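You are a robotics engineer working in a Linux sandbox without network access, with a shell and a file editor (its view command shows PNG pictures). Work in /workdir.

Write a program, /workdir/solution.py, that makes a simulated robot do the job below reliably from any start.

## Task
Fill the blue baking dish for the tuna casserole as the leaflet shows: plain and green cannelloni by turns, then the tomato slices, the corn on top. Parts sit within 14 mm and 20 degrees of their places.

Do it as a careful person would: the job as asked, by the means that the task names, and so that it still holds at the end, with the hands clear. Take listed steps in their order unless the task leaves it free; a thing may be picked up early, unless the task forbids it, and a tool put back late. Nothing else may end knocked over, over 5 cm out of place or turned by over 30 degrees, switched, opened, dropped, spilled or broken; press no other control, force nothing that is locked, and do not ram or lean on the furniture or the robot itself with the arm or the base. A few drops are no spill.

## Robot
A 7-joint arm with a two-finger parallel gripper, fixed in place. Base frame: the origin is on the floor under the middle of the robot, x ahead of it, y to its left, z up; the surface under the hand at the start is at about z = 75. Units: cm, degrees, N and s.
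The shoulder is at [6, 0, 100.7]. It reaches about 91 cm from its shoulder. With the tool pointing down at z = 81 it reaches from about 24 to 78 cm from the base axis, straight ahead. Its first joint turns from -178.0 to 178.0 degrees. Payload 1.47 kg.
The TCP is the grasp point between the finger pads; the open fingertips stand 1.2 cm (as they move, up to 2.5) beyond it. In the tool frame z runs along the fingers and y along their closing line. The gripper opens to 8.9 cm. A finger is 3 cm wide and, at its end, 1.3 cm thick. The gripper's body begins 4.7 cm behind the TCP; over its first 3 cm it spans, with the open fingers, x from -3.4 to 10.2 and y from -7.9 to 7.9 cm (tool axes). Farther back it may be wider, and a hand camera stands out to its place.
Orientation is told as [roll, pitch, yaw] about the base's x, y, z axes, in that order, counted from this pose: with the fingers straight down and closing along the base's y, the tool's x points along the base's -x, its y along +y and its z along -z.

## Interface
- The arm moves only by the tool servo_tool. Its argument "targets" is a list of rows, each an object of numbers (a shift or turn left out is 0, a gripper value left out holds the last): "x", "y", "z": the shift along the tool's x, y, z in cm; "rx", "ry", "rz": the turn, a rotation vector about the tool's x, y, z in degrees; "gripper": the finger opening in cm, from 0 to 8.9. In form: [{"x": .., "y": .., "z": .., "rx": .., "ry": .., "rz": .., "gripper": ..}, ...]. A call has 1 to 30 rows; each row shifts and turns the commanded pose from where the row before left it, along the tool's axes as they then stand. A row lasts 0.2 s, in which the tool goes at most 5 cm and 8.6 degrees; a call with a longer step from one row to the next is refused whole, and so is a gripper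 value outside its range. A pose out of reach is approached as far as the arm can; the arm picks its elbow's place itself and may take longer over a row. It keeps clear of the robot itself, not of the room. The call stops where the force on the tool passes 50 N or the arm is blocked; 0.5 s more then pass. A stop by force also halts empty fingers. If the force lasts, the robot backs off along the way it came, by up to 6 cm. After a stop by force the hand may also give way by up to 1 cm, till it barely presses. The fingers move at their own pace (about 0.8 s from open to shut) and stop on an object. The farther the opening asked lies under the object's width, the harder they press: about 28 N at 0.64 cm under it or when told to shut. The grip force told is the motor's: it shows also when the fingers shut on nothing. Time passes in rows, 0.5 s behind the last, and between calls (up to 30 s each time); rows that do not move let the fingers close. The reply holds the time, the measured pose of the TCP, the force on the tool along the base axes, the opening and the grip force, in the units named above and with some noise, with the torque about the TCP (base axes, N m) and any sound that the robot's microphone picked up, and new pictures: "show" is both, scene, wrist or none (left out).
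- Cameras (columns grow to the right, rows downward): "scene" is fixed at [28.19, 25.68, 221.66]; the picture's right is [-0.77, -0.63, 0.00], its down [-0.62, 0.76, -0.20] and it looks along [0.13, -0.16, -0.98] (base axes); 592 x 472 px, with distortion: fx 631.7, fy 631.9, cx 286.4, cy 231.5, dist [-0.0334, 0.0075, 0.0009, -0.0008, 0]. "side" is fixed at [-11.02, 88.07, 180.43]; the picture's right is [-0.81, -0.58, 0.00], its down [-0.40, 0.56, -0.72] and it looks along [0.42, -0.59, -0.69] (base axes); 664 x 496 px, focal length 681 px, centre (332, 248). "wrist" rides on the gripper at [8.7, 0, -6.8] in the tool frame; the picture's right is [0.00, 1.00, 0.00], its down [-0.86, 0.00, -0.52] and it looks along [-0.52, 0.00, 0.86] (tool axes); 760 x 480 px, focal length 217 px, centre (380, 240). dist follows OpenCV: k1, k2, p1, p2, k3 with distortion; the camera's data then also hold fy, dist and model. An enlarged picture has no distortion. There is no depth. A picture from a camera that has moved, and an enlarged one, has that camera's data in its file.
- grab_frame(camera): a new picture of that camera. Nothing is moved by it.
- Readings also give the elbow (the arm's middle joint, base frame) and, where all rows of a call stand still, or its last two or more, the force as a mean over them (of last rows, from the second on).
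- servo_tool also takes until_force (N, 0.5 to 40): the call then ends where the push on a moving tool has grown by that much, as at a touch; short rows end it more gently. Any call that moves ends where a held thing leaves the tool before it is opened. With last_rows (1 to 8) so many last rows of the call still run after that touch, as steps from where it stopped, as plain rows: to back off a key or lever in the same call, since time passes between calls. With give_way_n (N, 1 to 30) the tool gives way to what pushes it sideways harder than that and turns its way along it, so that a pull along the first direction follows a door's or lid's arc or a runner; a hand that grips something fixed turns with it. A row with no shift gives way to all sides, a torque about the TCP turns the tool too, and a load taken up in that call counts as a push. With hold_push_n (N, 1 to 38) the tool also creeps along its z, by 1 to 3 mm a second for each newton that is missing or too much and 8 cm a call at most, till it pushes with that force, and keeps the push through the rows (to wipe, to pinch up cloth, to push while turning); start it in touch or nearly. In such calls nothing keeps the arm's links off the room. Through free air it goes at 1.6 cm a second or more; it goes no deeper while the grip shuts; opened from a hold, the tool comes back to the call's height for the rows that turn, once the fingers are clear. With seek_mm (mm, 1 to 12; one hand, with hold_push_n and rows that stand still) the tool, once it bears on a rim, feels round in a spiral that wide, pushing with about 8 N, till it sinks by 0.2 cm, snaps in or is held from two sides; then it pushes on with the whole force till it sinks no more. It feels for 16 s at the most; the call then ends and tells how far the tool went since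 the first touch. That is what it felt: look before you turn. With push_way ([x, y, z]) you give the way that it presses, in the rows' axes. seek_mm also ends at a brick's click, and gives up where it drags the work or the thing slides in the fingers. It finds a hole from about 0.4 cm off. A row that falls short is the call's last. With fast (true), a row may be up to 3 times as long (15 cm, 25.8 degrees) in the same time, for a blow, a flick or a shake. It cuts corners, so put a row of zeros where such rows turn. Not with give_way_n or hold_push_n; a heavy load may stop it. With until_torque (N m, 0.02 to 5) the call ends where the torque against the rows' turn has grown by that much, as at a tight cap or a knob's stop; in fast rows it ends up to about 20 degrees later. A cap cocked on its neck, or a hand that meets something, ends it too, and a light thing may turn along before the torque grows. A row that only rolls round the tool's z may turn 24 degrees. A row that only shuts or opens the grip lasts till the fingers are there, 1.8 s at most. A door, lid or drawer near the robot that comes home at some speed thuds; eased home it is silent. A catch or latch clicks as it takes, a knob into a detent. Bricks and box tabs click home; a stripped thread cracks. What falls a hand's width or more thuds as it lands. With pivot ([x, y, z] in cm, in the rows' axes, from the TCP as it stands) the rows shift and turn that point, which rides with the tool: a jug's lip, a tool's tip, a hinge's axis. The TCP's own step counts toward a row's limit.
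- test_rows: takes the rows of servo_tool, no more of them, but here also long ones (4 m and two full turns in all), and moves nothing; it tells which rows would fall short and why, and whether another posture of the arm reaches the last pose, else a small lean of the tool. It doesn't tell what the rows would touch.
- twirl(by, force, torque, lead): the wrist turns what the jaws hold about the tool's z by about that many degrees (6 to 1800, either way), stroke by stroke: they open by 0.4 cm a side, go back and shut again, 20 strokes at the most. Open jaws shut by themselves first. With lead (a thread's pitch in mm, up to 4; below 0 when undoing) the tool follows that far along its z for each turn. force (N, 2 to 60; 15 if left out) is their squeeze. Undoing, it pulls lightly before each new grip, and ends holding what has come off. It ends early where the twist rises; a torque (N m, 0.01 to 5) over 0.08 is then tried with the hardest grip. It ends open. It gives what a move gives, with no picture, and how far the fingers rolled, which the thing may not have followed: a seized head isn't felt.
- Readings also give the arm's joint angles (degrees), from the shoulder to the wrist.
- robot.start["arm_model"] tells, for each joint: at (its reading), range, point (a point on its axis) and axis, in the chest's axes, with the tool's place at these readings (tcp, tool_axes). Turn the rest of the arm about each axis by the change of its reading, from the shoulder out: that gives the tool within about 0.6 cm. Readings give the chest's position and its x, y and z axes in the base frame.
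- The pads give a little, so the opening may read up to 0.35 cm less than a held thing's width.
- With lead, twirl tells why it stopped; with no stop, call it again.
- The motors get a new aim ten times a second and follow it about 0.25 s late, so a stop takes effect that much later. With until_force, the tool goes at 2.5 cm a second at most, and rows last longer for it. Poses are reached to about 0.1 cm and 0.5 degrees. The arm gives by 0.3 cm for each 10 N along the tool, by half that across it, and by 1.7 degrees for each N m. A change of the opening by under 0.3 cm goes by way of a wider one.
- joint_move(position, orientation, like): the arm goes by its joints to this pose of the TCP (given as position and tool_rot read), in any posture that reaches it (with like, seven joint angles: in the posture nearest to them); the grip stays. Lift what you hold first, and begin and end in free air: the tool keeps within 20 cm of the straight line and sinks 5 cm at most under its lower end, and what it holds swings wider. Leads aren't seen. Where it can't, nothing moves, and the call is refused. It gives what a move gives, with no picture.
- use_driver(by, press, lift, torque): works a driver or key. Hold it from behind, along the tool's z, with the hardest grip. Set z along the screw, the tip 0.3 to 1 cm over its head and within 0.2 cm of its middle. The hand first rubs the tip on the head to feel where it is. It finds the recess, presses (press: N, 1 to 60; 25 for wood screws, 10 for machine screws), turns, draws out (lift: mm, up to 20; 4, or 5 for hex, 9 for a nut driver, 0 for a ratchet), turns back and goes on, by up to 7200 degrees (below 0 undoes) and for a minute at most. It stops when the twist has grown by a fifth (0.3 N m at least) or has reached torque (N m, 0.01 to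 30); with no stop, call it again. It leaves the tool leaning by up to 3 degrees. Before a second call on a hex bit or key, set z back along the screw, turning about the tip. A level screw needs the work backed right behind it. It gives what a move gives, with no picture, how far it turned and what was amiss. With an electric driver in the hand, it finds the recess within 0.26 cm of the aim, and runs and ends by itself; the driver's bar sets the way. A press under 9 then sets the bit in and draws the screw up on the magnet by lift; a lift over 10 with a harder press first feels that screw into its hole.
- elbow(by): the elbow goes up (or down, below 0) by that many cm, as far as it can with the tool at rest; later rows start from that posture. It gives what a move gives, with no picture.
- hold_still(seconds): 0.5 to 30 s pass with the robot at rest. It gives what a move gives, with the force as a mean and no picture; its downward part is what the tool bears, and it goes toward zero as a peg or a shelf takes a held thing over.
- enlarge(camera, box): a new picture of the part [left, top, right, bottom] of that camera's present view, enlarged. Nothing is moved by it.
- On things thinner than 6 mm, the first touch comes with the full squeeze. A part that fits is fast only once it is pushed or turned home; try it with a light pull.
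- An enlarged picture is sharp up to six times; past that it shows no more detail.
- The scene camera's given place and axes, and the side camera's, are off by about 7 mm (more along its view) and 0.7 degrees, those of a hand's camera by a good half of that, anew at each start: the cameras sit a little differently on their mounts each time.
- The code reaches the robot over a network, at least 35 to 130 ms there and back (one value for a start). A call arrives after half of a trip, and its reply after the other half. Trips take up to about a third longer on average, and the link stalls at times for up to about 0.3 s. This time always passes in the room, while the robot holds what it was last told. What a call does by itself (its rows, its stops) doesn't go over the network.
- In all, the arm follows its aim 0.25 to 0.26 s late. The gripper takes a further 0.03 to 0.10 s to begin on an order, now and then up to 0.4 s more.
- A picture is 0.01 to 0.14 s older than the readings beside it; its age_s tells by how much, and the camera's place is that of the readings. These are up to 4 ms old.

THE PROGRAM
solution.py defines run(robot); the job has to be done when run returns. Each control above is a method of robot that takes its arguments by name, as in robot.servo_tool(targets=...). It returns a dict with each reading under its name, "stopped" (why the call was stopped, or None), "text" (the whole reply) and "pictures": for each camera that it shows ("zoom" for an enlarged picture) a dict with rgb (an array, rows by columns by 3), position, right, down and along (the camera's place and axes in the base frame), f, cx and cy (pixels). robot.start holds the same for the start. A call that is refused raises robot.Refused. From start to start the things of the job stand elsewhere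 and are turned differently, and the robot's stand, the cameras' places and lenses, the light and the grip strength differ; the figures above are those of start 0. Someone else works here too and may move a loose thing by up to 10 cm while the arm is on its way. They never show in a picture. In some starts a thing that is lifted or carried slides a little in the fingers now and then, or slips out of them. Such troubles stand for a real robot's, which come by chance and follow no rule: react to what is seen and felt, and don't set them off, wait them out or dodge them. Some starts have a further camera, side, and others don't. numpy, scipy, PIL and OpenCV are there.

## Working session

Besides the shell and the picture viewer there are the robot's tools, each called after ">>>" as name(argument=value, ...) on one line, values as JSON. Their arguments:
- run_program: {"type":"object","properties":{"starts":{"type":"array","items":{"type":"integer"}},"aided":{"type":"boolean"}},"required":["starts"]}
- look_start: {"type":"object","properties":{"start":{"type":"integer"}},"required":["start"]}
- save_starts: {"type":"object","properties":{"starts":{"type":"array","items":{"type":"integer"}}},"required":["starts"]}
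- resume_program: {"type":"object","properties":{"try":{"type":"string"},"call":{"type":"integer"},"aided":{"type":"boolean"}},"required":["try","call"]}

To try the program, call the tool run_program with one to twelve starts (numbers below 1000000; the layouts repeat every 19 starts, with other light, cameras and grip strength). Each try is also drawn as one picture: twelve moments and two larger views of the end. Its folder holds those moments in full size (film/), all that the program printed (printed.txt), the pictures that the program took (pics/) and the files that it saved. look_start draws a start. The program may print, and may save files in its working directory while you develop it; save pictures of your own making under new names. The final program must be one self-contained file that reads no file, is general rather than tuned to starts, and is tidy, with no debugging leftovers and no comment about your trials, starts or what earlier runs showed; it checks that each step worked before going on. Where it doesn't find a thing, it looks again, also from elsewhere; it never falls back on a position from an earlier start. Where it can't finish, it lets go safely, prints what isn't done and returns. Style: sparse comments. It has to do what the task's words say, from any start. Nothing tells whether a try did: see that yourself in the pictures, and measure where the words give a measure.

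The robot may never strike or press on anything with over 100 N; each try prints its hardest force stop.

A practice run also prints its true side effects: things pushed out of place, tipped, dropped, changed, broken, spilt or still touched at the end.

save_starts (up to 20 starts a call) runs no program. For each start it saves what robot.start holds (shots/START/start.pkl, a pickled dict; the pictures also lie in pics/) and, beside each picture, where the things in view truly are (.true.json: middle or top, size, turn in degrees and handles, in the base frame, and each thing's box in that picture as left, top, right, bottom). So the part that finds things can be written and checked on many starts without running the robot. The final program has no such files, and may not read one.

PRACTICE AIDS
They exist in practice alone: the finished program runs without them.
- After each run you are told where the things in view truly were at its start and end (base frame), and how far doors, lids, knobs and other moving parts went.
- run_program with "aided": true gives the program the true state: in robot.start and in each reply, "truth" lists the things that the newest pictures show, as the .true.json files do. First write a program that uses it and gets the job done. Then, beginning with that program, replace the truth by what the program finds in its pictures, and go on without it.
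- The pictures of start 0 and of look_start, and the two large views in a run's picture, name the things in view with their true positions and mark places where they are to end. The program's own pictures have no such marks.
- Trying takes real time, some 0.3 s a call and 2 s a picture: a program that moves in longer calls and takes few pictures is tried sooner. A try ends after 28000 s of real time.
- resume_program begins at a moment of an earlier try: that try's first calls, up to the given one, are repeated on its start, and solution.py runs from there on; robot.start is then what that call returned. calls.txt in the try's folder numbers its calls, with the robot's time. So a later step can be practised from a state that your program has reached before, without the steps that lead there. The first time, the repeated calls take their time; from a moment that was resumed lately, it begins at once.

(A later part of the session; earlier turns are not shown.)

```bash
cd /workdir; cat src/a_vision.py
```

```text
"""Fill the baking dish as the leaflet shows: cannelloni by turns, tomato slices, corn.

Everything is found with the wrist camera, by fitting the outlines of the known shapes.
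Units are cm and degrees, in the robot's base frame unless a name says otherwise.
"""
import functools
import itertools
from collections import Counter
from dataclasses import dataclass, replace

import cv2
import numpy as np
from scipy.ndimage import binary_fill_holes
from scipy.optimize import differential_evolution, least_squares
from scipy.spatial.transform import Rotation

UP = np.array([0.0, 0.0, 1.0])
SHOULDER = np.array([6.0, 0.0, 100.7])
TABLE = 75.0
BOARDS = {"white": 0.8, "brown": 1.0}
DISH_RIM = 6.2
DISH_OUTER, DISH_INNER = np.array([12.05, 7.35]), np.array([11.45, 6.6])
SIZE = {"plain": np.array([10.5, 3.06, 2.32]), "green": np.array([10.5, 3.06, 2.2]),
        "tomato": np.array([5.12, 5.12, 0.96]), "corn": np.array([4.05, 4.05, 1.8])}
TUBES = ("plain", "green")
LEAFLET_WIDTH, LEAFLET_HEIGHT, LEAFLET_LEAN, LEAFLET_DEPTH = 42.0, 30.0, 30.0, 20.0
# Middle (across, up) and slant of each dish drawn on the leaflet.
LEAFLET_DRAWINGS = [(-13.7, 18.9, -13), (-0.3, 18.9, -13), (13.2, 18.9, -13),
                    (-13.7, 5.8, -13), (-0.2, 7.0, -13), (13.3, 6.4, 0)]

FINGERS_DOWN = np.diag([1.0, -1.0, -1.0])
REPORTED_ZERO = np.diag([-1.0, 1.0, -1.0])
CARRY_HEIGHT = TABLE + DISH_RIM + 3.3
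SURVEY_HEIGHT = 110.0
RELEASE_GAP = 0.45


# ---------------------------------------------------------------- geometry

def turn(vector):
    return Rotation.from_rotvec(vector, degrees=True).as_matrix()


def heading(angle):
    return np.array([np.cos(np.radians(angle)), np.sin(np.radians(angle)), 0.0])


def bearing(vector):
    return np.degrees(np.arctan2(vector[1], vector[0]))


def azimuth(point):
    return bearing(point - SHOULDER)


def wrap(angle, period=360.0):
    return (angle + period / 2) % period - period / 2


def flat_distance(a, b):
    return float(np.hypot(a[0] - b[0], a[1] - b[1]))


def at_height(points, z):
    return np.asarray(points) * (1, 1, 0) + UP * z


def ramp(x, low, high):
    return np.clip((x - low) / (high - low), 0.0, 1.0)


def box_distance(points, half, rounding=0.0):
    """Signed distance to a rounded box about the origin, in any number of dimensions."""
    q = np.abs(points) - np.asarray(half) + rounding
    return np.linalg.norm(np.maximum(q, 0), axis=-1) + np.minimum(q.max(axis=-1), 0) - rounding


@dataclass(eq=False)
class Pose:
    """A place and its axes (columns). Things lie with z up and x along their length."""
    at: np.ndarray
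    axes: np.ndarray
    kind: str = ""

    def world(self, points):
        return np.asarray(points) @ self.axes.T + self.at

    def local(self, points):
        return (np.asarray(points) - self.at) @ self.axes

    def moved(self, change):
        """Shifted along its own axes and, with three more numbers, turned about them."""
        axes = self.axes @ turn(change[3:]) if len(change) > 3 else self.axes
        return Pose(self.world(change[:3]), axes, self.kind)

    def carrying(self, inner):
        return Pose(self.world(inner.at), self.axes @ inner.axes, inner.kind)

    def relative(self, other):
        return Pose(self.local(other.at), self.axes.T @ other.axes, other.kind)

    @property
    def yaw(self):
        return bearing(self.axes[:, 0])

    @property
    def tilt(self):
        return np.degrees(np.arccos(min(1.0, abs(self.axes[2, 2]))))


def lying(at, yaw=0.0, kind=""):
    return Pose(np.array(at, float), turn(UP * yaw), kind)


def face_up(part):
    return part if part.axes[2, 2] >= 0 else replace(part, axes=part.axes @ FINGERS_DOWN)


def rings(kind):
    """Closed curves whose convex hull is the thing's shape."""
    t = np.linspace(0, 2 * np.pi, 48, endpoint=False) + np.pi / 48
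    c, s = np.cos(t), np.sin(t)
    if kind == "dish":
        def ring(inset, z):
            corner = 1.5 - inset
            return np.c_[np.sign(c) * (DISH_OUTER[0] - 1.5) + corner * c,
                         np.sign(s) * (DISH_OUTER[1] - 1.5) + corner * s, np.full_like(t, z)]
        return [ring(0.0, DISH_RIM - 0.25), ring(0.15, DISH_RIM), ring(0.5, 0.3)]
    x, y, z = SIZE[kind] / 2
    if kind in TUBES:
        c, s = np.sign(c) * np.abs(c) ** 0.8, np.sign(s) * np.abs(s) ** 0.8
        return [np.c_[np.full_like(t, end), y * c, z * s] for end in (-x, x)]
    return [np.c_[x * c, y * s, np.full_like(t, level)] for level in (0.1 - z, z - 0.1)]


RINGS = {kind: rings(kind) for kind in ("dish", *SIZE)}


# ---------------------------------------------------------------- the hand's shape

def tip_reach(opening):
    """How far the fingertips stand beyond the TCP; the fingers swing on 5.5 cm links."""
    return np.sqrt(5.5 ** 2 - (opening / 2 - 0.9) ** 2) - 3.0


def hand_blocks(opening):
    """Convex pieces of the hand in the tool frame, each as a list of corners."""
    tip, pad = tip_reach(opening), opening / 2
    blocks = []
    for side in (-1, 1):
        for width, profile in ((1.5, [(0, 0), (0.75, 0), (0.75, 4), (0, 4)]),
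                               (1.0, [(0.7, 0.8), (1.35, 0.8), (1.6, 4.5), (0.2, 4.5)]),
                               (1.6, [(0.2, 4.2), (1.6, 4.2), (4.6, 7.2), (-0.3, 7.2)])):
            blocks.append(np.array([(x, side * (pad + out), tip - back)
                                    for x in (-width, width) for out, back in profile]))
    blocks.append(np.array(list(itertools.product((-3.5, 3.5), (-5.2, 5.2), (-4.7, -7.5)))))
    return blocks


# ---------------------------------------------------------------- pictures

class View:
    """A wrist picture with its colour maps; `mount` corrects the camera's given pose."""

    def __init__(self, picture, tool, opening, mount, wood=None):
        self.rgb = picture["rgb"].astype(np.float32)
        self.focal = picture["f"]
        self.centre = np.array([picture["cx"], picture["cy"]]) - 0.5
        self.given = Pose(np.array(picture["position"], float),
                          np.array([picture[k] for k in ("right", "down", "along")], float).T)
        self.tool, self.opening = tool, opening
        self.sort_colours(*self.hues(wood))
        self.remount(mount)

    def hues(self, wood):
        """Log ratios of red to green and green to blue, and the brightness, against the table top's."""
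        smooth = cv2.GaussianBlur(self.rgb, (0, 0), 0.7)
        logs = np.log(smooth + 4)
        a, b, light = logs[..., 0] - logs[..., 1], logs[..., 1] - logs[..., 2], smooth.max(axis=2)
        full_red, full_green, full_blue = np.moveaxis(ramp(smooth, 244, 251), 2, 0)
        guess, reach = ((0.25, 0.42), (0.13, 0.2)) if wood is None else (wood, (0.06, 0.1))
        wooden = (abs(a - guess[0]) < reach[0]) & (abs(b - guess[1]) < reach[1]) & (light > 90)
        sound = wooden & (full_red == 0)
        if sound.sum() > 8000:
            wood = float(np.median(a[sound])), float(np.median(b[sound])), float(np.median(light[wooden]))
        self.wood = wood
        wood = wood or (0.24, 0.37, 180.0)
        a, b, light = a - wood[0] + 0.24, (b - wood[1] + 0.37) * (1 - full_green * full_blue), light / wood[2]
        # An overexposed channel is restored as for white, pasta or wood, whichever the others suggest.
        dull = ramp(smooth[..., 1] * np.exp(wood[0]) / wood[2], 1.25, 1.19) * ramp(b, 0.1, 0.2)
        woody = np.maximum(dull, ramp(b, 0.32, 0.35) * ramp(b, 0.48, 0.42)) * full_red * (1 - full_green)
        woody = cv2.morphologyEx(woody, cv2.MORPH_OPEN, np.ones((5, 5), np.uint8))
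        a += full_red * np.maximum(0.08 * ramp(b, 0.05, 0.15) + 0.16 * woody - a, 0)
        return a, b + full_green * 0.1 * ramp(b, 0.04, 0.1), light

    def sort_colours(self, a, b, light):
        # Shaded flanks take on the table's hue.
        lit, shade = ramp(light, 0.12, 0.2), ramp(light, 0.8, 0.4)
        warm = ramp(a + 0.1 * b, -0.01, 0.04) * lit
        green = ramp(a - 0.13 * shade * ramp(b, 0.45, 0.65), -0.03, -0.09) * ramp(b, 0.1, 0.22) * lit
        self.maps = {
            "plain": warm * ramp(b - 2.1 * a + 0.13 * shade, -0.06, 0.02) * ramp(b, 0.13, 0.2) * ramp(b, 0.72, 0.6),
            "corn": warm * ramp(b - 2.1 * a, -0.06, 0.02) * ramp(b, 0.45, 0.62) * (1 - green),
            "green": green,
            "tomato": (ramp(a, 0.06, 0.14) * ramp(light, 0.3, 0.45)
                       * ramp(b - a * (0.33 + 0.3 * ramp(a, 0.55, 0.75)), 0.06, -0.02)),
            "dish": ramp(a + b, -0.1, -0.3) * ramp(b, 0.0, -0.08),
            "white": ramp(np.hypot(a, b), 0.2, 0.13) * ramp(light, 0.5, 0.65),
            "brown": (ramp(a, 0.22, 0.28) * ramp(a, 0.7, 0.6) * ramp(b - a, 0.02, -0.04)
                      * ramp(b - 0.3 * a, -0.02, 0.04) * ramp(light, 1.0, 0.9)),
        }

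    def remount(self, mount):
        self.camera = self.given.carrying(Pose(mount[:3], turn(mount[3:])))
        self.hand = np.zeros(self.rgb.shape[:2], np.float32)
        for block in hand_blocks(self.opening):
            self.paint(self.hand, self.tool.world(block))
        self.calibrated = bool(mount.any())
        margin = 5 if self.calibrated else 41
        self.hand = cv2.dilate(self.hand, np.ones((margin, margin), np.uint8))

    def paint(self, mask, points):
        """Fill the picture of the points' convex hull, cut off just in front of the camera."""
        depth = self.camera.local(points)[:, 2] - 1.0
        ahead, behind = depth > 0, depth <= 0
        if not ahead.any():
            return
        share = depth[ahead, None] / (depth[ahead, None] - depth[behind])
        cuts = points[ahead, None] + share[..., None] * (points[behind] - points[ahead, None])
        pixels = self.project(np.vstack([points[ahead], cuts.reshape(-1, 3)]))
        hull = cv2.convexHull(pixels.astype(np.float32))
        cv2.fillConvexPoly(mask, np.round(hull).astype(np.int32), 1.0)

    def project(self, points, camera=None):
        q = (camera or self.camera).local(points)
        return self.centre + self.focal * q[..., :2] / np.maximum(q[..., 2:], 0.01)

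    def scale(self, points):
        """Pixels per cm at these points."""
        return self.focal / np.maximum(self.camera.local(points)[..., 2], 1.0)

    def hidden(self, covers=()):
        """Mask of what the hand and these things cover; a "rim" covers all outside the dish."""
        mask = self.hand.copy()
        for cover in covers:
            patch = np.zeros_like(mask)
            self.paint(patch, cover.world(corners(cover.kind)))
            mask = np.maximum(mask, 1 - patch if cover.kind == "rim" else patch)
        return mask

    def in_sight(self, thing, hidden):
        """The share of the thing's outline that nothing covers."""
        pixels = self.project(thing.world(corners(thing.kind)))
        return 1.0 - float(sample(hidden, pixels, 1.0).mean())

    def filled(self, part, hidden):
        """The share of the part's picture that has its colour, or glare."""
        patch = np.zeros_like(hidden)
        self.paint(patch, part.world(corners(part.kind) * 0.85))
        patch *= 1 - hidden
        return float(np.sum(np.maximum(self.maps[part.kind], self.maps["white"]) * patch) / max(patch.sum(), 1.0))


def corners(kind):
    if kind == "rim":
        return RINGS["dish"][1] * (*(1 - 0.5 / DISH_OUTER), 1)
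    if kind != "leaflet":
        return np.vstack(RINGS[kind])
    sheet = leaflet_points(np.array(list(itertools.product((-1, 1), (0, 1))))
                           * (LEAFLET_WIDTH / 2, LEAFLET_HEIGHT))
    return np.vstack([sheet, sheet * (1, 1, 0)])


def top_of(part):
    return part.world(corners(part.kind))[:, 2].max()


def sample(image, pixels, outside=0.0):
    grid = np.clip(pixels, -9, 9999).astype(np.float32)
    flat = grid.reshape(-1, 2)
    rows = np.resize(flat, (len(flat) // 1024 + 1, 1024, 2))
    values = cv2.remap(image, rows, None, cv2.INTER_LINEAR,
                       borderMode=cv2.BORDER_CONSTANT, borderValue=outside)
    return values.reshape(-1, *image.shape[2:])[:len(flat)].reshape(grid.shape[:-1] + image.shape[2:])


def plan_grid(middle, radius, z, cell):
    steps = np.arange(-radius, radius + cell / 2, cell)
    x, y = np.meshgrid(middle[0] + steps, middle[1] + steps)
    return np.dstack([x, y, np.full_like(x, z)])


# ---------------------------------------------------------------- outline fitting

def outline(view, thing):
    """Points (in the thing's frame) on the border of its colour, with outward pixel normals."""
    curves = RINGS[thing.kind]
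    if thing.kind in TUBES:
        # The filling shows at the ends, so only the arcs that face the camera count.
        ring = curves[0]
        edge = np.roll(ring, -1, 0) - np.roll(ring, 1, 0)
        facing = np.einsum("ij,ij->i", np.cross(edge, (1, 0, 0)),
                           thing.local(view.camera.at) - ring) > 0
        first = np.argmax(facing & ~np.roll(facing, 1))
        arc = (first + np.arange(max(facing.sum(), 2))) % len(ring)
        loop = np.vstack([curves[0][arc], curves[1][arc[::-1]]])
    else:
        cloud = np.vstack(curves)
        pixels = view.project(thing.world(cloud)).astype(np.float32)
        loop = cloud[cv2.convexHull(pixels, returnPoints=False)[:, 0]]
    loop = np.vstack([loop, loop[:1]])
    strides = np.diff(loop, axis=0)
    if thing.kind != "dish":
        # Foreshortened stretches get fewer points.
        sight_line = thing.local(view.camera.at) / np.linalg.norm(view.camera.at - thing.at)
        strides = strides - 0.9 * np.outer(strides @ sight_line, sight_line)
    length = np.r_[0, np.cumsum(np.linalg.norm(strides, axis=1))]
    stations = np.linspace(0, length[-1], 160 if thing.kind == "dish" else 64, endpoint=False)

    def along(shift):
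        return np.column_stack([np.interp((stations + shift) % length[-1], length, c) for c in loop.T])

    points = along(0.0)
    pixels = view.project(thing.world(points))
    tangent = view.project(thing.world(along(0.1))) - view.project(thing.world(along(-0.1)))
    normals = tangent[:, ::-1] * (1, -1) / (np.linalg.norm(tangent, axis=1, keepdims=True) + 1e-9)
    normals *= np.sign(np.sum(normals * (pixels - pixels.mean(axis=0))))
    keep = view.camera.local(thing.world(points))[:, 2] > 2.0
    if thing.kind == "dish":
        keep &= (points[:, 2] > DISH_RIM - 0.5) & (abs(points[:, 1]) > 4.2)
    return points[keep], pixels[keep], normals[keep]


def find_edges(view, thing, hidden, reach):
    """Search across the outline, `reach` cm each way, for the end of the thing's colour."""
    points, pixels, normals = outline(view, thing)
    clear = sample(hidden, pixels[:, None] + normals[:, None] * np.array([[-3], [0], [3]]), 1.0)
    clear = clear.max(axis=1) < 0.5 if len(points) else np.zeros(0, bool)
    points, pixels, normals = points[clear], pixels[clear], normals[clear]
    if len(points) < 3:
        return points[:0], pixels[:0], normals[:0], 0
    # A tube's place along its length is the least sure, so its ends are sought farther off.
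    stretch = 1.0 + 1.2 * ((thing.kind in TUBES and reach > 0.5) & (abs(points[:, 0]) > 5.2))
    span = np.clip(reach * stretch * view.scale(thing.world(points)), 2.0, 50.0)
    offsets = np.arange(-2 * int(span.max()) - 8, 2 * int(span.max()) + 9) / 2
    probes = pixels[:, None] + normals[:, None] * offsets[:, None]
    colour, rgb = sample(view.maps[thing.kind], probes), sample(view.rgb, probes)
    step = cv2.filter2D(colour, -1, np.array([[1.0] * 6 + [0] + [-1.0] * 6]) / 6)
    step[cv2.dilate(sample(hidden, probes, 1.0), np.ones((1, 7), np.uint8)) > 0.5] = 0
    distance = abs(offsets) / span[:, None]
    best = np.argmax(step * (distance <= 1) * (1 - 0.3 * distance), axis=1)
    rows = np.arange(len(points))
    found = (step[rows, best] > 0.35) & (distance[rows, best] <= 1)
    # The steepest change of the raw colours nearby places the edge within a pixel.
    slope = np.sum(np.gradient(rgb, axis=1) ** 2, axis=2) ** 2
    slope *= abs(offsets - offsets[best, None]) <= 1.5
    shift = (slope @ offsets) / (slope.sum(axis=1) + 1e-6)
    edges = pixels + normals * shift[:, None]
    return points[found], edges[found], (normals / stretch[:, None])[found], len(points)


def misfit(view, thing, edges, camera=None):
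    points, pixels, normals, _ = edges
    return np.sum((view.project(thing.world(points), camera) - pixels) * normals, axis=1)


def fit(thing, views, freedom, covers=(), reaches=(1.2, 0.6, 0.3, 0.25)):
    """Fit a thing to its edges; `freedom` is the spread allowed along and about its axes.

    Returns the pose and the share of the visible outline that bears it out.
    """
    freedom = np.array(freedom, float)
    masks = [view.hidden(covers) for view in views]
    change = np.zeros(6)
    for reach in reaches:
        pose = thing.moved(change * freedom)
        edges = [find_edges(view, pose, mask, reach) for view, mask in zip(views, masks)]
        if sum(len(e[0]) for e in edges) < 12:
            return thing, 0.0

        def errors(c):
            moved = thing.moved(c * freedom)
            return np.concatenate([misfit(v, moved, e) for v, e in zip(views, edges)])

        spread = max(0.8, 0.35 * reach * float(np.mean([v.scale(pose.at) for v in views])))
        error = errors(change)
        slopes = np.column_stack([(errors(change + d) - error) * 100 for d in np.eye(6) / 100])
        step = np.zeros(6)
        for _ in range(6):
            weighted = slopes.T * (0.3 / spread ** 2 / (1 + ((error + slopes @ step) / spread) ** 2) ** 2)
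            step = -np.linalg.solve(weighted @ slopes + np.eye(6), weighted @ error + change)
        change += step
    pose = thing.moved(change * freedom)
    shares = [np.sum(abs(misfit(v, pose, e)) < max(1.2, 0.12 * v.scale(pose.at))) / max(e[3], 24)
              for v, e in zip(views, edges)]
    return pose, float(min(shares))


def fit_part(part, views, covers=(), **options):
    swing = (3, 8, 20) if part.kind in TUBES else (10, 10, 0)
    part, share = fit(part, views, (2, 2, 1, *swing), covers, **options)
    return face_up(part), share


def slid_to(part, z, view):
    """The part moved along the line of sight to this height."""
    eye = view.camera.at
    return replace(part, at=eye + (part.at - eye) * (z - eye[2]) / (part.at[2] - eye[2]))


def fit_unsure(guess, view, covers):
    """Fit a part from a rough guess; it may also lie higher, rolled, slanted or on edge."""
    best = fit_part(guess, [view], covers)
    if guess.kind in TUBES:
        slides = [(-1.8, 0, 0), (1.8, 0, 0)]
        slants = [(slide, 0, 0, 0, pitch, 0) for slide in (-1, 1) for pitch in (0, -30, 30)]
    else:
        slides = []
        slants = [(0, 0, 0, *heading(angle) * tilt) for tilt in (45, 90) for angle in range(0, 360, tilt)]
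    raised = [slid_to(guess, guess.at[2] + rise, view) for rise in (1.2, 4.5)]
    for starts, enough, margin in (([best[0].moved(slide) for slide in slides], 0.9, 0.03),
                                   (raised, 0.8, 0.1),
                                   ([pose.moved(slant) for pose in raised for slant in slants], 0.8, 0.15)):
        if starts and best[1] < enough:
            other = max((fit_part(start, [view], covers) for start in starts), key=lambda result: result[1])
            best = other if other[1] > max(best[1] + margin, 0.65) else best
    return best


def fit_held(part, view):
    """A held part can only have slid and swung between the pads."""
    unmoved = fit(part, [view], (0.4, 0.1, 0.2, 1, 3, 1), reaches=(0.5, 0.3, 0.25))
    if unmoved[1] > 0.8:
        return unmoved
    guesses = [part.moved(np.array([slide, 0, 0, 0, swing, 0]))
               for slide in (0, -1.5, 1.5) for swing in (0, -25, 25)]
    slid = max((fit(guess, [view], (2, 0.1, 1, 1, 15, 1)) for guess in guesses), key=lambda result: result[1])
    return slid if slid[1] > unmoved[1] + 0.1 else unmoved


def fit_dish(dish, views, covers=(), reaches=(1.5, 0.8, 0.4, 0.25)):
    lift = 0.0 if views[0].calibrated else 1.0
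    return fit(dish, views, (3, 3, lift, 0, 0, 15), covers, reaches)


def calibrate(dish, views, mount):
    """Find how the camera sits on its mount, from views of the dish from several sides."""
    spread = np.array([0.5, 0.5, 0.5, 0.5, 0.5, 0.5, 5, 5, 20])
    values = np.r_[mount, 0, 0, 0]

    def placed(v):
        return dish.moved(np.array([v[6], v[7], 0, 0, 0, v[8]]))

    for reach in (2.0, 1.2, 0.6, 0.3, 0.25):
        edges = [find_edges(view, placed(values), view.hand, reach) for view in views]

        def errors(v):
            offset = Pose(v[:3], turn(v[3:6]))
            return np.concatenate([misfit(view, placed(v), e, view.given.carrying(offset))
                                   for view, e in zip(views, edges)])

        values = least_squares(lambda v: np.r_[errors(v) * 0.3, v / spread], values,
                               loss="soft_l1", f_scale=reach, x_scale=spread).x
        for view in views:
            view.remount(values[:6])
    share = np.sum(abs(errors(values)) < 1.5) / max(sum(e[3] for e in edges), 100)
    return values[:6], placed(values), float(share)


# ---------------------------------------------------------------- finding things

def stencil(kind, yaw, cell):
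    """Kernel that answers 1 to a patch of this outline standing alone."""
    radius = 17.0 if kind == "dish" else SIZE[kind][0] / 2 + 2.5
    points = plan_grid((0, 0), round(radius / cell) * cell, 0.0, cell) @ turn(UP * yaw)
    if kind == "dish":
        distance = box_distance(points[..., :2], DISH_OUTER, 1.5)
        inner, outer = (distance < -0.3) & (distance > -2.5), (distance > 1.2) & (distance < 3.2)
    else:
        half = SIZE[kind][:2] / 2
        distance = box_distance(points[..., :2], half, 0.3 if kind in TUBES else half[0])
        inner = (distance < -0.1) & (distance > (-9 if kind in TUBES else -0.7))
        outer = (distance > 0.7) & (distance < 1.6)
    return (inner / inner.sum() - outer / outer.sum()).astype(np.float32)


def spot(view, kind, middle, radius, z, hidden, least, limit=12):
    """Rough poses of things of one kind, from a plan of the picture at height z."""
    cell = 0.6 if kind == "dish" else 0.3
    grid = plan_grid(middle, radius, z, cell)
    pixels = view.project(grid)
    plan = sample(view.maps[kind], pixels) * (1 - sample(hidden, pixels, 1.0))
    plan[view.scale(grid) < 2.5] = 0
    yaws = np.arange(0, 180, 10) if kind in ("dish", *TUBES) else np.zeros(1)
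    answers = np.array([cv2.filter2D(plan, -1, stencil(kind, yaw, cell)) for yaw in yaws])
    score = answers.max(axis=0)
    found = []
    while len(found) < limit and score.max() > least:
        peak = np.unravel_index(np.argmax(score), score.shape)
        thing = lying(grid[peak], yaws[np.argmax(answers[:, peak[0], peak[1]])], kind)
        found.append(thing)
        half = DISH_OUTER if kind == "dish" else SIZE[kind][:2] / 2
        score[box_distance(thing.local(grid)[..., :2], half) < 0.6] = 0
    return found


def find_dish(view, middle, radius, covers=(), guesses=()):
    best, support = None, 0.55
    for guess in [*guesses, *spot(view, "dish", middle, radius, TABLE + 4.5, view.hidden(covers), 0.35, 4)]:
        dish, share = fit_dish(replace(guess, at=at_height(guess.at, TABLE)), [view], covers)
        if share > support:
            best, support = replace(dish, at=at_height(dish.at, TABLE)), share
    return best


def coincide(part, other, distance):
    """Whether two sightings are of the same part."""
    along, across = abs((other.at - part.at) @ turn(UP * part.yaw))[:2]
    if part.kind in TUBES and abs(wrap(part.yaw - other.yaw, 180)) < 30:
        along = max(0.0, along - 4.0)
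    return part.kind == other.kind and np.hypot(along, across) < distance


def find_parts(view, kind, middle, radius, base, covers=()):
    """Parts of one kind that lie on something at about the height `base`."""
    height, hidden = SIZE[kind][2], view.hidden(covers)
    found = []
    for guess in spot(view, kind, middle, radius, base + 0.7 * height, hidden, 0.3):
        if view.in_sight(guess, hidden) < 0.6:
            continue
        part, share = fit_unsure(guess.moved(UP * -0.2 * height), view, covers)
        eye = part.local(view.camera.at)
        plausible = view.filled(part, hidden) > 0.7 and abs(eye[0]) < 0.9 * np.linalg.norm(eye)
        if (share > 0.55 and TABLE - 1.0 < part.at[2] < TABLE + 10.0 and view.in_sight(part, hidden) > 0.75
                and (plausible or kind not in TUBES)):
            found.append((share, part))
    found.sort(key=lambda entry: -entry[0])
    parts = []
    for _, part in found:
        if not any(coincide(part, other, 1.5) for other in parts):
            parts.append(part)
    return parts


def leaflet_points(marks):
    """Places on the sheet (across, up) in the leaflet's frame, whose y points to its back."""
    lean = np.radians(LEAFLET_LEAN)
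    return np.c_[marks[:, 0], marks[:, 1] * np.sin(lean), marks[:, 1] * np.cos(lean)]


def leaflet_marks():
    frame = np.array([(x, y) for x in (-3, 0, 3) for y in (-2.7, 2.7)] + [(-4.9, 0), (4.9, 0)])
    blue = np.vstack([frame @ turn(UP * slant)[:2, :2].T + (x, y) for x, y, slant in LEAFLET_DRAWINGS])
    paper = np.array([(x, y) for x in (-20.3, -6.7, 6.7, 20.3) for y in np.arange(1.0, 24, 3)]
                     + [(x, 0.7) for x in np.arange(-18.0, 19, 3)])
    beside = np.array([(x, -0.9, 0.0) for x in np.arange(-20.0, 21, 4)])
    edges = leaflet_points(np.array([(x, y) for x in (-22.0, 22.0) for y in (1.0, 4, 8, 12, 16)]))
    return [("dish", leaflet_points(blue), 0.5), ("white", leaflet_points(paper), 0.5),
            ("white", np.vstack([beside, edges]), -0.4)]


def find_leaflet(views, dish):
    """Search round the dish for the sheet whose margins and drawings fit the pictures."""
    def score(places, yaw, blur):
        total = np.zeros(len(places))
        for colour, marks, weight in leaflet_marks():
            points = places[:, None] + marks @ turn(UP * yaw).T
            seen, sums = 8.0, 0.0
            for view, maps in zip(views, blurred[blur]):
                pixels = view.project(points)
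                visible = 1 - sample(view.hand, pixels, 1.0)
                seen = seen + visible.sum(axis=1)
                sums = sums + (sample(maps[colour], pixels) * visible).sum(axis=1)
            total += weight * sums / seen
        return total

    blurred = {blur: [{c: cv2.GaussianBlur(view.maps[c], (0, 0), blur) for c in ("dish", "white")}
                      for view in views] for blur in (4.0, 1.5)}
    middle, yaw = dish.at, azimuth(dish.at) - 90
    for radius, cell, swing, notch, blur in ((40, 2.0, 70, 7, 4.0), (3, 0.5, 6, 1.5, 1.5)):
        places = plan_grid(middle, radius, TABLE + 0.2, cell).reshape(-1, 3)
        yaws = yaw + np.arange(-swing, swing + 0.1, notch)
        scores = np.array([score(places, y, blur) for y in yaws])
        i, j = np.unravel_index(np.argmax(scores), scores.shape)
        middle, yaw = places[j], yaws[i]
    return lying(middle, yaw, "leaflet"), float(scores.max())
```

```bash
cd /workdir; cat src/b_motion.py src/b_study.py src/c_plans.py
```

```text
# ---------------------------------------------------------------- clearance and reach

def extrude(across, along):
    return (np.hypot(np.maximum(across, 0), np.maximum(along, 0))
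            + np.minimum(np.maximum(across, along), 0))


def distance_to(thing, points):
    p = thing.local(points)
    if thing.kind == "dish":
        across = np.maximum(box_distance(p[..., :2], DISH_OUTER, 1.5), -box_distance(p[..., :2], DISH_INNER, 0.9))
        wall = extrude(across, p[..., 2] - DISH_RIM)
        return np.minimum(wall, box_distance(abs(p) - (13.0, 0, 5.2), (1.0, 3.3, 1.0)))
    if thing.kind == "leaflet":
        lean = np.radians(LEAFLET_LEAN)
        half = np.array([LEAFLET_WIDTH, LEAFLET_DEPTH, LEAFLET_HEIGHT * np.cos(lean)]) / 2
        block = box_distance(p - half * (0, 1, 1), half)
        return np.maximum(block, p[..., 2] * np.sin(lean) - p[..., 1] * np.cos(lean)) - 1.5
    half = SIZE[thing.kind] / 2
    if thing.kind in TUBES:
        return extrude(box_distance(p[..., 1:], (1.55, 1.2), 0.9), abs(p[..., 0]) - half[0])
    return extrude(np.hypot(p[..., 0], p[..., 1]) - half[0], abs(p[..., 2]) - half[2])


def within(dish, points):
    return box_distance(dish.local(points)[..., :2], DISH_OUTER, 1.5) < -0.3


@functools.cache
def hand_balls(opening):
    """The hand's surface as balls in the tool frame: x, y, z and radius."""
    tip, pad = tip_reach(opening), opening / 2
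    finger = [(x, out, back) for x in np.linspace(-1.5, 1.5, 5)
              for out in (0.0, 0.75) for back in (0.0, 1.3, 2.6, 3.9)]
    finger += [(x, 1.3 + 0.07 * back, back) for x in (-1, 0, 1) for back in (0.8, 1.7, 2.6, 3.5)]
    finger += [(x, out, back) for x in (-1.6, 0, 1.6)
               for out, back in ((1.6, 4.3), (2.0, 4.7), (2.4, 5.05), (3.2, 5.8), (4.0, 6.4), (4.7, 7.0))]
    balls = [(x, side * (pad + out), tip - back, 0.0) for side in (-1, 1) for x, out, back in finger]
    balls += [(x, y, -4.7, 0.0) for x in (-3.5, 0, 3.5) for y in np.linspace(-5.1, 5.1, 7)]
    balls += [(8.5, 0, -7.0, 2.3), (5.5, 0, -7.2, 2.5), (6.5, 0, -11.0, 3.0)]
    balls += [(0, 0, z, 5.5) for z in (-10.5, -14.5, -18.5, -22.5, -26.5)]
    return np.array(balls)


def wrist_of(tool):
    return tool.world((0, 0, -24.7))


def clearance(tools, opening, things, held=None):
    """Least distance between the things and the hand, forearm and load at these tool poses."""
    balls = hand_balls(round(opening, 1))
    if held:
        load = held.world(np.vstack([corners(held.kind)[::6] * (share, 1, 1) for share in (1.0, 0.6, 0.2)]))
        balls = np.vstack([balls, np.c_[load, np.zeros(len(load))]])
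    shares = np.array([[0.12], [0.24], [0.36]])
    points = np.array([np.vstack([tool.world(balls[:, :3]),
                                  wrist_of(tool) * (1 - shares) + (SHOULDER + UP * 12) * shares])
                       for tool in tools])
    radii = np.r_[balls[:, 3], 6.5, 6.5, 6.5]
    return min((float((distance_to(thing, points) - radii).min()) for thing in things), default=99.0)


def reach_margin(tool):
    """How much farther the arm could stretch or fold, or less than 0 where it can't get there."""
    span, z = wrist_of(tool) - SHOULDER, tool.axes[:, 2]
    along = span @ z
    across = np.linalg.norm(span - along * z)
    return min(64.6 - np.hypot(across - 7.6, along), np.hypot(*span[:2]) - 21.0,
               (145.0 - abs(posture(tool)[3])) / 5)


# ---------------------------------------------------------------- moving

def tool_axes(facing, lean=(0.0, 0.0)):
    """Fingers down with the camera's side towards `facing`, then slanted along `lean`."""
    return turn([lean[1], -lean[0], 0]) @ turn(UP * facing) @ FINGERS_DOWN


def posture(tool):
    """Radius, azimuth, height, the wrist's twist from camera-outward, and the lean (x, y)."""
    lean = heading(bearing(tool.axes[:, 2]))[:2] * tool.tilt
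    facing = bearing(turn([-lean[1], lean[0], 0]) @ tool.axes[:, 0])
    around = azimuth(tool.at)
    return np.r_[flat_distance(tool.at, SHOULDER), around, tool.at[2], wrap(facing - around), lean]


def stance(radius, around, z, twist=0.0, *lean):
    at = at_height(SHOULDER + radius * heading(around), z)
    return Pose(at, tool_axes(around + twist, lean or (0.0, 0.0)))


def steps(postures, stride=4.5):
    """Tool poses, a row apart, through these postures."""
    poses = []
    for a, b in itertools.pairwise(postures):
        d = b - a
        length = np.linalg.norm([d[0], max(a[0], b[0]) * np.radians(d[1]), d[2]])
        count = int(max(length / stride, np.linalg.norm([d[1] + d[3], d[4], d[5]]) / 7.0)) + 1
        poses += [stance(*(a + d * (i + 1) / count)) for i in range(count)]
    return poses


def angle_between(a, b):
    return np.degrees(np.arccos(np.clip((np.trace(a.axes.T @ b.axes) - 1) / 2, -1, 1)))


def cheapest(options, penalty):
    """The (cost, option) with the least cost plus penalty; penalties are never negative."""
    best = (np.inf, None)
    for cost, option in sorted(options, key=lambda entry: entry[0]):
        if cost >= best[0]:
            break
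        cost += penalty(option)
        if cost < best[0]:
            best = (cost, option)
    return best


def route(start, goal, opening, things, held):
    """The rows of the shortest low way that keeps clear of the things."""
    a, b = posture(start), posture(goal)
    wanted = min(1.5, *(clearance([end], opening, things, held) - 0.15 for end in (start, goal)))
    options = [(0.0, [a, b])]
    for inward, sideways, up in itertools.product((0, 5, 10, 16, 24), (0, -8, 8, -16, 16), (0, 3, 7, 25)):
        shift = np.array([-inward, sideways, up, 0, 0, 0])
        for early, late in ((0.3, 0.7), (0.0, 0.7), (0.3, 1.0), (0.0, 1.0)):
            cost = 1 + inward + abs(sideways) + 2 * up + late - early
            options.append((cost, [a, a + early * (b - a) + shift, a + late * (b - a) + shift, b]))

    def penalty(postures):
        poses = steps(postures, 3.0)
        stretch = min(0.0, reach_margin(start)) - min(reach_margin(pose) for pose in poses)
        return 100 * max(0.0, wanted - clearance(poses, opening, things, held)) + 20 * max(0.0, stretch)

    return steps(cheapest(options, penalty)[1])


class Arm:
    def __init__(self, robot):
        self.robot = robot
        self.read(robot.start)

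    def read(self, reply):
        self.reply, self.opening = reply, reply["opening"]
        rotation = Rotation.from_euler("xyz", reply["tool_rot"], degrees=True).as_matrix()
        self.tool = Pose(np.array(reply["position"], float), rotation @ REPORTED_ZERO)

    def unwind(self, goal):
        """Go to the goal in the posture that leaves the wrist free to turn both ways."""
        angles = Rotation.from_matrix(goal.axes @ REPORTED_ZERO).as_euler("xyz", degrees=True)
        self.read(self.robot.joint_move(position=goal.at.tolist(), orientation=angles.tolist(),
                                        like=[float(azimuth(goal.at)), -20, 0, 110, 0, 110, 0]))

    def follow(self, poses, opening=None, **options):
        """Returns whether the tool went all the way."""
        rows = []
        for a, b in itertools.pairwise([self.tool, *poses]):
            step = a.relative(b)
            values = np.r_[step.at, Rotation.from_matrix(step.axes).as_rotvec(degrees=True)]
            rows.append(dict(zip(("x", "y", "z", "rx", "ry", "rz"), values.tolist())))
        if opening is not None:
            rows[0]["gripper"] = float(np.clip(opening, 0.0, 8.9))
        for first in range(0, len(rows), 30):
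            self.read(self.robot.servo_tool(targets=rows[first:first + 30], **options))
            if self.reply["stopped"]:
                return False
        return True

    def go(self, goal, stride=4.5, opening=None, **options):
        return self.follow(steps([posture(self.tool), posture(goal)], stride), opening, **options)

    def feel(self, goal):
        """Move gently until something is touched. Returns how far short of the goal it ended."""
        way = goal.at - self.tool.at
        count = int(np.linalg.norm(way) / 0.3) + 1
        a, b = posture(self.tool), posture(goal)
        self.follow([stance(*(a + (b - a) * (i + 1) / count)) for i in range(count)], until_force=3.0)
        return float((goal.at - self.tool.at) @ way / (np.linalg.norm(way) + 1e-6))

    def grip(self, opening):
        self.follow([self.tool, self.tool], opening)


# ---------------------------------------------------------------- parts that may lie on each other

class Evidence:
    """What views from above the dish say about one part, given the other things."""

    def __init__(self, views, kind, dish, others):
        self.views, self.kind, self.gains = views, kind, []
        self.solids = [dish, *(other for other in others if distance_to(dish, other.at) < 8)]
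        for view in views:
            own = view.maps[kind] * (1 - view.maps["dish"])
            if kind not in TUBES:
                own = np.maximum(own, binary_fill_holes(own > 0.5) * (1 - view.maps["green"]))
            # Glare, or a tube of the other colour, may hide it and so says little against it.
            excused = np.max([view.maps[c] for c in ("white", *(TUBES if kind in TUBES else ()))], axis=0)
            taken = view.hidden([replace(dish, kind="rim"), *(other for other in others if other.kind == kind)])
            gain = own * (1 - taken) - (1 - own) * (1 - 0.8 * excused) * (1 - view.hand)
            self.gains.append(np.float32(gain / view.scale(dish.at + 3 * UP) ** 2 / SIZE[kind][:2].prod()))
        self.shell = corners(kind)[::2]
        self.core = np.vstack([self.shell[::4] * (1 - SIZE[kind][2] / SIZE[kind]) * share for share in (1, 0.6, 0.2)])

    def support(self, part):
        """The colour that a part here would explain, in its own areas, less what speaks against it."""
        points, total = part.world(self.shell), 0.0
        for view, gain in zip(self.views, self.gains):
            hull = cv2.convexHull(np.float32(np.clip(view.project(points), 0, np.array(gain.shape[::-1]) - 1)))
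            x, y, width, height = cv2.boundingRect(hull)
            mask = cv2.fillConvexPoly(np.zeros((height, width), np.uint8), np.int32((hull - (x, y)) * 16), 1, shift=4)
            total += cv2.mean(gain[y:y + height, x:x + width], mask)[0] * cv2.contourArea(hull)
        core = part.world(self.core)
        room = min(core[:, 2].min() - TABLE - 0.6, *(distance_to(solid, core).min() for solid in self.solids))
        return total / len(self.views) - 0.35 * max(0.0, SIZE[self.kind][2] / 2 - 0.15 - room)

    def best_near(self, part, reach):
        def cost(change):
            moved = part.moved(change * reach)
            return 0.0004 * moved.tilt + 0.004 * np.linalg.norm(moved.at - part.at) - self.support(moved)

        best = differential_evolution(cost, [(-1, 1)] * 6, x0=np.zeros(6), popsize=6, maxiter=50,
                                      tol=0, atol=0.001, polish=False, seed=0)
        return part.moved(best.x * reach)

    def flat(self, part, level):
        return self.best_near(lying(at_height(part.at, level), part.yaw, self.kind), (1.5, 1.5, 0, 0, 0, 20))

    def refit(self, part, level):
        """The part flat at the layer's level, unless the views clearly show otherwise."""
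        free = self.best_near(part, (1.5, 1.5, 2, 60, 30, 20) if self.kind in TUBES else (1.5, 1.5, 2, 60, 60, 0))
        flat = self.flat(free, level)
        return flat if self.support(flat) > self.support(free) - 0.045 else face_up(free)

    def search(self, level):
        """One more part, from guesses all over the colour that is unexplained; or None."""
        random, guesses = np.random.default_rng(0), []
        for view, gain in zip(self.views, self.gains):
            pixels = np.argwhere(cv2.erode(gain, np.ones((7, 7), np.uint8)) > 0)[:, ::-1]
            for pixel in random.permutation(pixels)[::4][:400]:
                at = view.camera.world((*(pixel - view.centre) / view.focal, 1.0))
                guess = slid_to(lying(at, random.uniform(0, 360), self.kind), level + 3 * abs(random.normal()), view)
                guesses.append(guess.moved(random.normal(size=6) * (0.7, 0.7, 0, 0, 50 * random.random(), 0)))
        best = max((self.best_near(guess, (2.5, 2.5, 2.5, 45, 45, 35))
                    for guess in sorted(guesses, key=self.support)[-3:]), key=self.support, default=None)
        return best if best and self.support(best) > 0.12 else None


def study(views, dish, believed, others, kinds, level):
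    """The parts of these kinds that best explain the views, beginning with those believed in place."""
    def given(parts, kind, but=None):
        return Evidence(views, kind, dish, [part for part in others + parts if part is not but])

    parts = [given(believed, part.kind, part).flat(part, level) for part in believed]
    for kind in sorted(kinds):
        while len(parts) < 7 and (part := given(parts, kind).search(level)):
            parts.append(part)
    for _ in range(2):
        for old in sorted(parts, key=lambda part: -part.at[2]):
            parts.remove(old)
            evidence = given(parts, old.kind)
            part = evidence.refit(old, level)
            if evidence.support(part) > 0.06:
                parts.append(part)
        if all(part.at[2] == level for part in parts):
            break
    return parts


# ---------------------------------------------------------------- planning

@dataclass
class Move:
    """Where the hand goes for a part: to grasp it or, with a shift, to push it."""
    tool: Pose
    opening: float
    shift: np.ndarray | None = None


def gripped_width(kind):
    return 3.1 if kind in TUBES else float(SIZE[kind][0]) + 0.05


def level_axes(part):
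    """The part's axes without the roll and slight tilt that pictures can't tell."""
    if part.tilt < 4:
        return turn(UP * part.yaw)
    if part.kind not in TUBES:
        return part.axes
    x = part.axes[:, 0]
    y = heading(part.yaw + 90)
    return np.column_stack([x, y, np.cross(x, y)])


def board_tops(views, points):
    """Height of the table, or of a cutting board on it, under each point."""
    tops = np.full(len(points), TABLE)
    for view, (colour, thickness) in itertools.product(views, BOARDS.items()):
        pixels = view.project(at_height(points, TABLE + thickness))
        board = sample(view.maps[colour], pixels) * (1 - sample(view.hand, pixels, 1.0))
        tops[board > 0.5] = TABLE + thickness
    return tops


def surroundings(point, things):
    """The dish and leaflet, and the parts near the point."""
    return ([thing for thing in things if thing.kind not in SIZE],
            [thing for thing in things if thing.kind in SIZE and distance_to(thing, point) < 16])


def fingertips(opening):
    return np.array([(x, side * (opening / 2 + out), tip_reach(opening))
                     for x in (-1.5, 0, 1.5) for side in (-1, 1) for out in (0.0, 0.75)])


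def way_in(tool):
    return [tool.moved(UP * -back) for back in (0, 0.6, 1.2, 2.5, 4.5, 7, 10)]


def strain(tool, opening, present, failed):
    """Cost of a pose for the arm: its stretch, the wrist's twist, and failures at like poses."""
    balls = hand_balls(opening)
    margin = min(reach_margin(tool), reach_margin(tool.moved(UP * -10)))
    if margin < 0 or tool.tilt > 55 or (tool.world(balls[:, :3])[:, 2] - balls[:, 3]).min() < TABLE - 0.4:
        return np.inf
    repeats = sum(flat_distance(tool.at, old.at) < 2.5 and abs(tool.axes[:, 1] @ old.axes[:, 1]) > 0.9
                  for old in failed)
    twist = posture(tool)[3]
    return (0.5 * max(0.0, 1.2 - margin) + (twist / 120) ** 4 + 0.003 * abs(twist - posture(present)[3])
            + 2 * repeats)


@functools.cache
def grasp_options(kind):
    """Ways to hold a part, as (cost, (tool pose in the part's frame, opening on the way in))."""
    width, options = gripped_width(kind), []
    if kind in TUBES:
        choices = itertools.product((0, 180), (0, -10, 10, -20, 20, -30, 30), (0, -7, 7, -14, 14, -19, 19, -24, 24),
                                    (0, -1.5, 1.5, -3, 3, -4.2, 4.2, -5.2, 5.2))
    else:
        choices = itertools.product(range(0, 360, 15), (0, -10, 10, -20, 20, -30, 30, 38, 45, 50), [0], [0])
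    for spin, pitch, roll, shift in choices:
        sine, cosine = np.sin(np.radians(pitch)), np.cos(np.radians(pitch))
        if kind in TUBES:
            aside, depth = 0.0, 0.5 - 0.6 * abs(sine)
        else:
            # A slanted pad takes a slice near its low corner, which stays above the table.
            aside = np.clip(-3 * sine, -1.0, 1.0)
            depth = (SIZE[kind][2] / 2 - 0.2 - (1.5 - abs(aside)) * abs(sine)) / cosine
        hand = turn(UP * spin) @ FINGERS_DOWN @ turn([0, pitch, 0]) @ turn([roll, 0, 0])
        tool = Pose((shift, 0, 0) - hand @ (aside, 0, tip_reach(width) - depth), hand)
        cost = 0.03 * abs(pitch) + 0.05 * abs(roll) + 0.3 * abs(shift) + max(0.0, abs(shift) - 3)
        options += [(cost + extra, (tool, round(width + slack, 1))) for slack, extra in ((1.8, 0.0), (1.1, 0.6))]
    return options


def plan_grasp(part, things, views, present, failed):
    """The (cost, move) of the safest grasp."""
    walls, parts = surroundings(part.at, things)
    dish = next(wall for wall in walls if wall.kind == "dish")
    frame, width = Pose(part.at, level_axes(part)), gripped_width(part.kind)
    floor = min(part.at[2] - SIZE[part.kind][2] / 2, TABLE + 1.0)

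    def penalty(option):
        tool, opening = frame.carrying(option[0]), option[1]
        tips = tool.world(np.vstack([fingertips(opening), fingertips(width)]))
        astride = (within(dish, tips) != within(dish, part.at)) & (tips[:, 2] < TABLE + DISH_RIM)
        if astride.any() or clearance([tool], opening, parts) < -0.3:
            return np.inf
        off_walls = min(clearance(way_in(tool), opening, walls), clearance([tool], width, walls))
        room = min(off_walls, clearance(way_in(tool), opening, parts))
        if off_walls < 0 or room < -0.3:
            return np.inf
        tops = board_tops(views, tips)
        tops[(tops > TABLE) & (tops < floor + 0.4) & (part.tilt < 4)] = floor
        sunk = max(0.0, float((tops - tips[:, 2]).max()))
        return (6 * max(0.0, 0.8 - room) ** 2 + 0.1 * max(0.0, 3.0 - room) + 4 * sunk
                + strain(tool, opening, present, failed))

    cost, option = cheapest(grasp_options(part.kind), penalty)
    return cost, option and Move(frame.carrying(option[0]), option[1])


def plan_push(part, shift, things, present, failed):
    """The (cost, move) by which the shut fingers push the part, low behind it if there is room."""
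    walls, parts = surroundings(part.at, things)
    ahead, left = heading(bearing(shift)), heading(bearing(shift) + 90)
    top, options = top_of(part), []
    slants = [(roll, pitch) for roll in (0, 12, 22, -12) for pitch in (0, -15, 15)] + [(0, -35), (0, 35)]
    for facing, (roll, pitch) in itertools.product((90, -90), slants):
        axes = tool_axes(bearing(shift) + facing, (pitch * left - roll * ahead)[:2])
        # Depths count from the part's top to the middle of the leading edge.
        edge = (fingertips(0.0) @ axes[2]).min() + 1.5 * abs(axes[2, 0])
        for aside, depth in itertools.product((0, -0.7, 0.7, -1.4, 1.4), (0.7, 0.5, 0.3, -0.1)):
            cost = 0.02 * abs(roll) + 0.05 * abs(pitch) + abs(aside) + 8 * (0.7 - depth) ** 2
            options.append((cost, Pose(at_height(part.at + aside * left, top - depth - edge), axes)))

    def behind(tool):
        back = 9.0 if clearance([tool], 0.0, [part]) < -0.05 else 0.0
        for _ in range(6 if back else 0):
            back -= clearance([Pose(tool.at - back * ahead, tool.axes)], 0.0, [part])
        return Pose(tool.at - back * ahead, tool.axes)

    def penalty(option):
        tool = behind(option)
        stroke = [Pose(tool.at + share * shift, tool.axes) for share in (0.3, 0.6, 1.0)]
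        off_walls, off_parts = clearance(way_in(tool) + stroke, 0.0, walls), clearance(way_in(tool), 0.0, parts)
        if off_walls < 0.05 or off_parts < -0.15:
            return np.inf
        return 2 * max(0.0, 0.5 - off_walls) + max(0.0, 0.3 - off_parts) + strain(tool, 0.0, present, failed)

    cost, option = cheapest(options, penalty)
    return cost, option and Move(behind(option), 0.0, shift)


def plan_freeing(part, things, present, failed):
    """A push that takes a hemmed-in part to where it can be grasped, or None."""
    walls, parts = surroundings(part.at, things)
    dish = next(wall for wall in walls if wall.kind == "dish")
    points = part.world(corners(part.kind)[::3] * 0.85)
    towards_edge = -heading(azimuth(dish.at))

    def blocked(shift):
        swept = np.vstack([points + share * shift for share in (0.3, 0.6, 1.0)])
        return ((within(dish, swept) != within(dish, part.at)).any()
                or any(distance_to(other, swept).min() < min(0.0, distance_to(other, points).min()) - 0.2
                       for other in walls + parts))

    def penalty(move):
        return max(0.0, plan_grasp(replace(part, at=part.at + move.shift), things, [], present, [])[0] - 5.0)

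    shifts = [length * heading(part.yaw + angle) for length in (2.0, 4.5, 8.0) for angle in range(0, 360, 45)]
    pushes = [plan_push(part, shift, things, present, failed) for shift in shifts if not blocked(shift)]
    return cheapest([(cost + 0.3 * np.linalg.norm(move.shift) + 0.5 * max(0.0, move.shift @ towards_edge), move)
                     for cost, move in pushes if move], penalty)[1]


def as_gripped(tool, part):
    """The part in the tool frame once the pads have centred and squared it."""
    held = tool.relative(Pose(part.at, level_axes(part), part.kind))
    up = held.axes[:, 2]
    x = np.cross((0, 1, 0), up)
    x /= np.linalg.norm(x)
    return Pose(held.at * (1, 0, 1), np.column_stack([x, np.cross(up, x), up]), part.kind)


def plan_lift(tool, held, things):
    """Where to take the part first: a little up, and out from under anything that overhangs it."""
    walls, parts = surroundings(tool.at, things)
    width = gripped_width(held.kind)
    wanted = min(0.8, clearance([tool], width, walls, held) - 0.1)

    def penalty(shift):
        out = [Pose(tool.at + shift * share, tool.axes) for share in (0.3, 0.6, 1.0)]
        away = [out[-1].moved(UP * -back) for back in np.arange(0.8, 8, 0.8)]
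        return (50 * max(0.0, wanted - clearance(out, width, walls, held))
                + 50 * max(0.0, min(wanted, 0.0) - clearance(away, width, walls, held))
                + (shift[:2].any() and 2 * max(0.0, 1.5 - clearance(away, width, walls + parts, held))))

    shifts = [(0.0, UP * 1.0)] + [(length, UP * 1.0 + length * heading(angle))
                                  for length in (1.5, 3.0, 4.5, 6.5) for angle in range(0, 360, 30)]
    return Pose(tool.at + cheapest(shifts, penalty)[1], tool.axes)


def plan_release(aim, held, things, present, way=UP):
    """The (cost, (tool pose, fall)) that lets the held part go low and close to its aim.

    The hand comes and goes along `way`.
    """
    tube = held.kind in TUBES
    if tube:
        spins, swings = (0, 180), itertools.product((0, -4, 4, -7, 7, -10, 10), (0, -7, 7))
        shifts, falls = [(0, 0)], np.arange(0, 2.5, 0.2)
    else:
        spins, swings = range(0, 360, 15), [(0, 0), (-5, 0), (5, 0), (0, -8), (0, 8)]
        shifts, falls = itertools.product((-0.5, -0.25, 0, 0.25, 0.5), repeat=2), (0, 0.3, 0.6)
    opening, twist = gripped_width(held.kind) + RELEASE_GAP, posture(present)[3]
    walls, parts = surroundings(aim.at, things)
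    beside = [] if tube else [part for part in parts if part.at[2] > aim.at[2] - 0.7]
    arrived = flat_distance(present.at, aim.at) < 4

    places = []
    for x, y in shifts:
        place = aim.world((x, y, 0))
        gap = min((distance_to(part, at_height(place, part.at[2])) for part in beside), default=9.0)
        crowding = max(0.0, SIZE[held.kind][0] / 2 + 0.2 - gap) if beside else 0.0
        places.append((2 * np.hypot(x, y) + 4 * (x * x + y * y) + 12 * crowding, place))

    options = []
    for (roll, pitch), spin in itertools.product(swings, spins):
        hand = aim.axes @ turn(UP * spin) @ held.axes.T @ turn([roll, pitch, 0])
        offset = hand @ held.at
        tool = Pose(aim.at - offset, hand)
        if reach_margin(tool) < 1.0:
            continue
        own = posture(tool)[3]
        cost = (0.01 * (roll ** 2 + pitch ** 2) + 0.02 * tool.tilt + (own / 120) ** 4
                + 0.002 * abs(own - twist) + 1.5 * (arrived and abs(own - twist) > 20))
        options += [(cost + extra + fall * (0.5 if tube else 3), (place - offset, hand, fall))
                    for extra, place in places for fall in falls]

    def penalty(option):
        at, hand, fall = option
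        tools = [Pose(at + UP * fall + way * rise, hand) for rise in (0, 0.4, 0.8, 2, 3.5, 6)]
        room = clearance(tools, opening - RELEASE_GAP, walls)
        return (20 * max(0.0, 0.15 - room) + 4 * max(0.0, (0.4 if tube else 1.0) - room) ** 2
                + 8 * max(0.0, (0.15 if tube else 0.05) - clearance(tools[:1], opening, parts))
                + max(0.0, 0.5 - clearance(tools[:1], opening, beside)))

    cost, option = cheapest(options, penalty)
    if option is None:
        return cost, None
    at, hand, fall = option
    return cost, (Pose(at + UP * fall, hand), fall)
```

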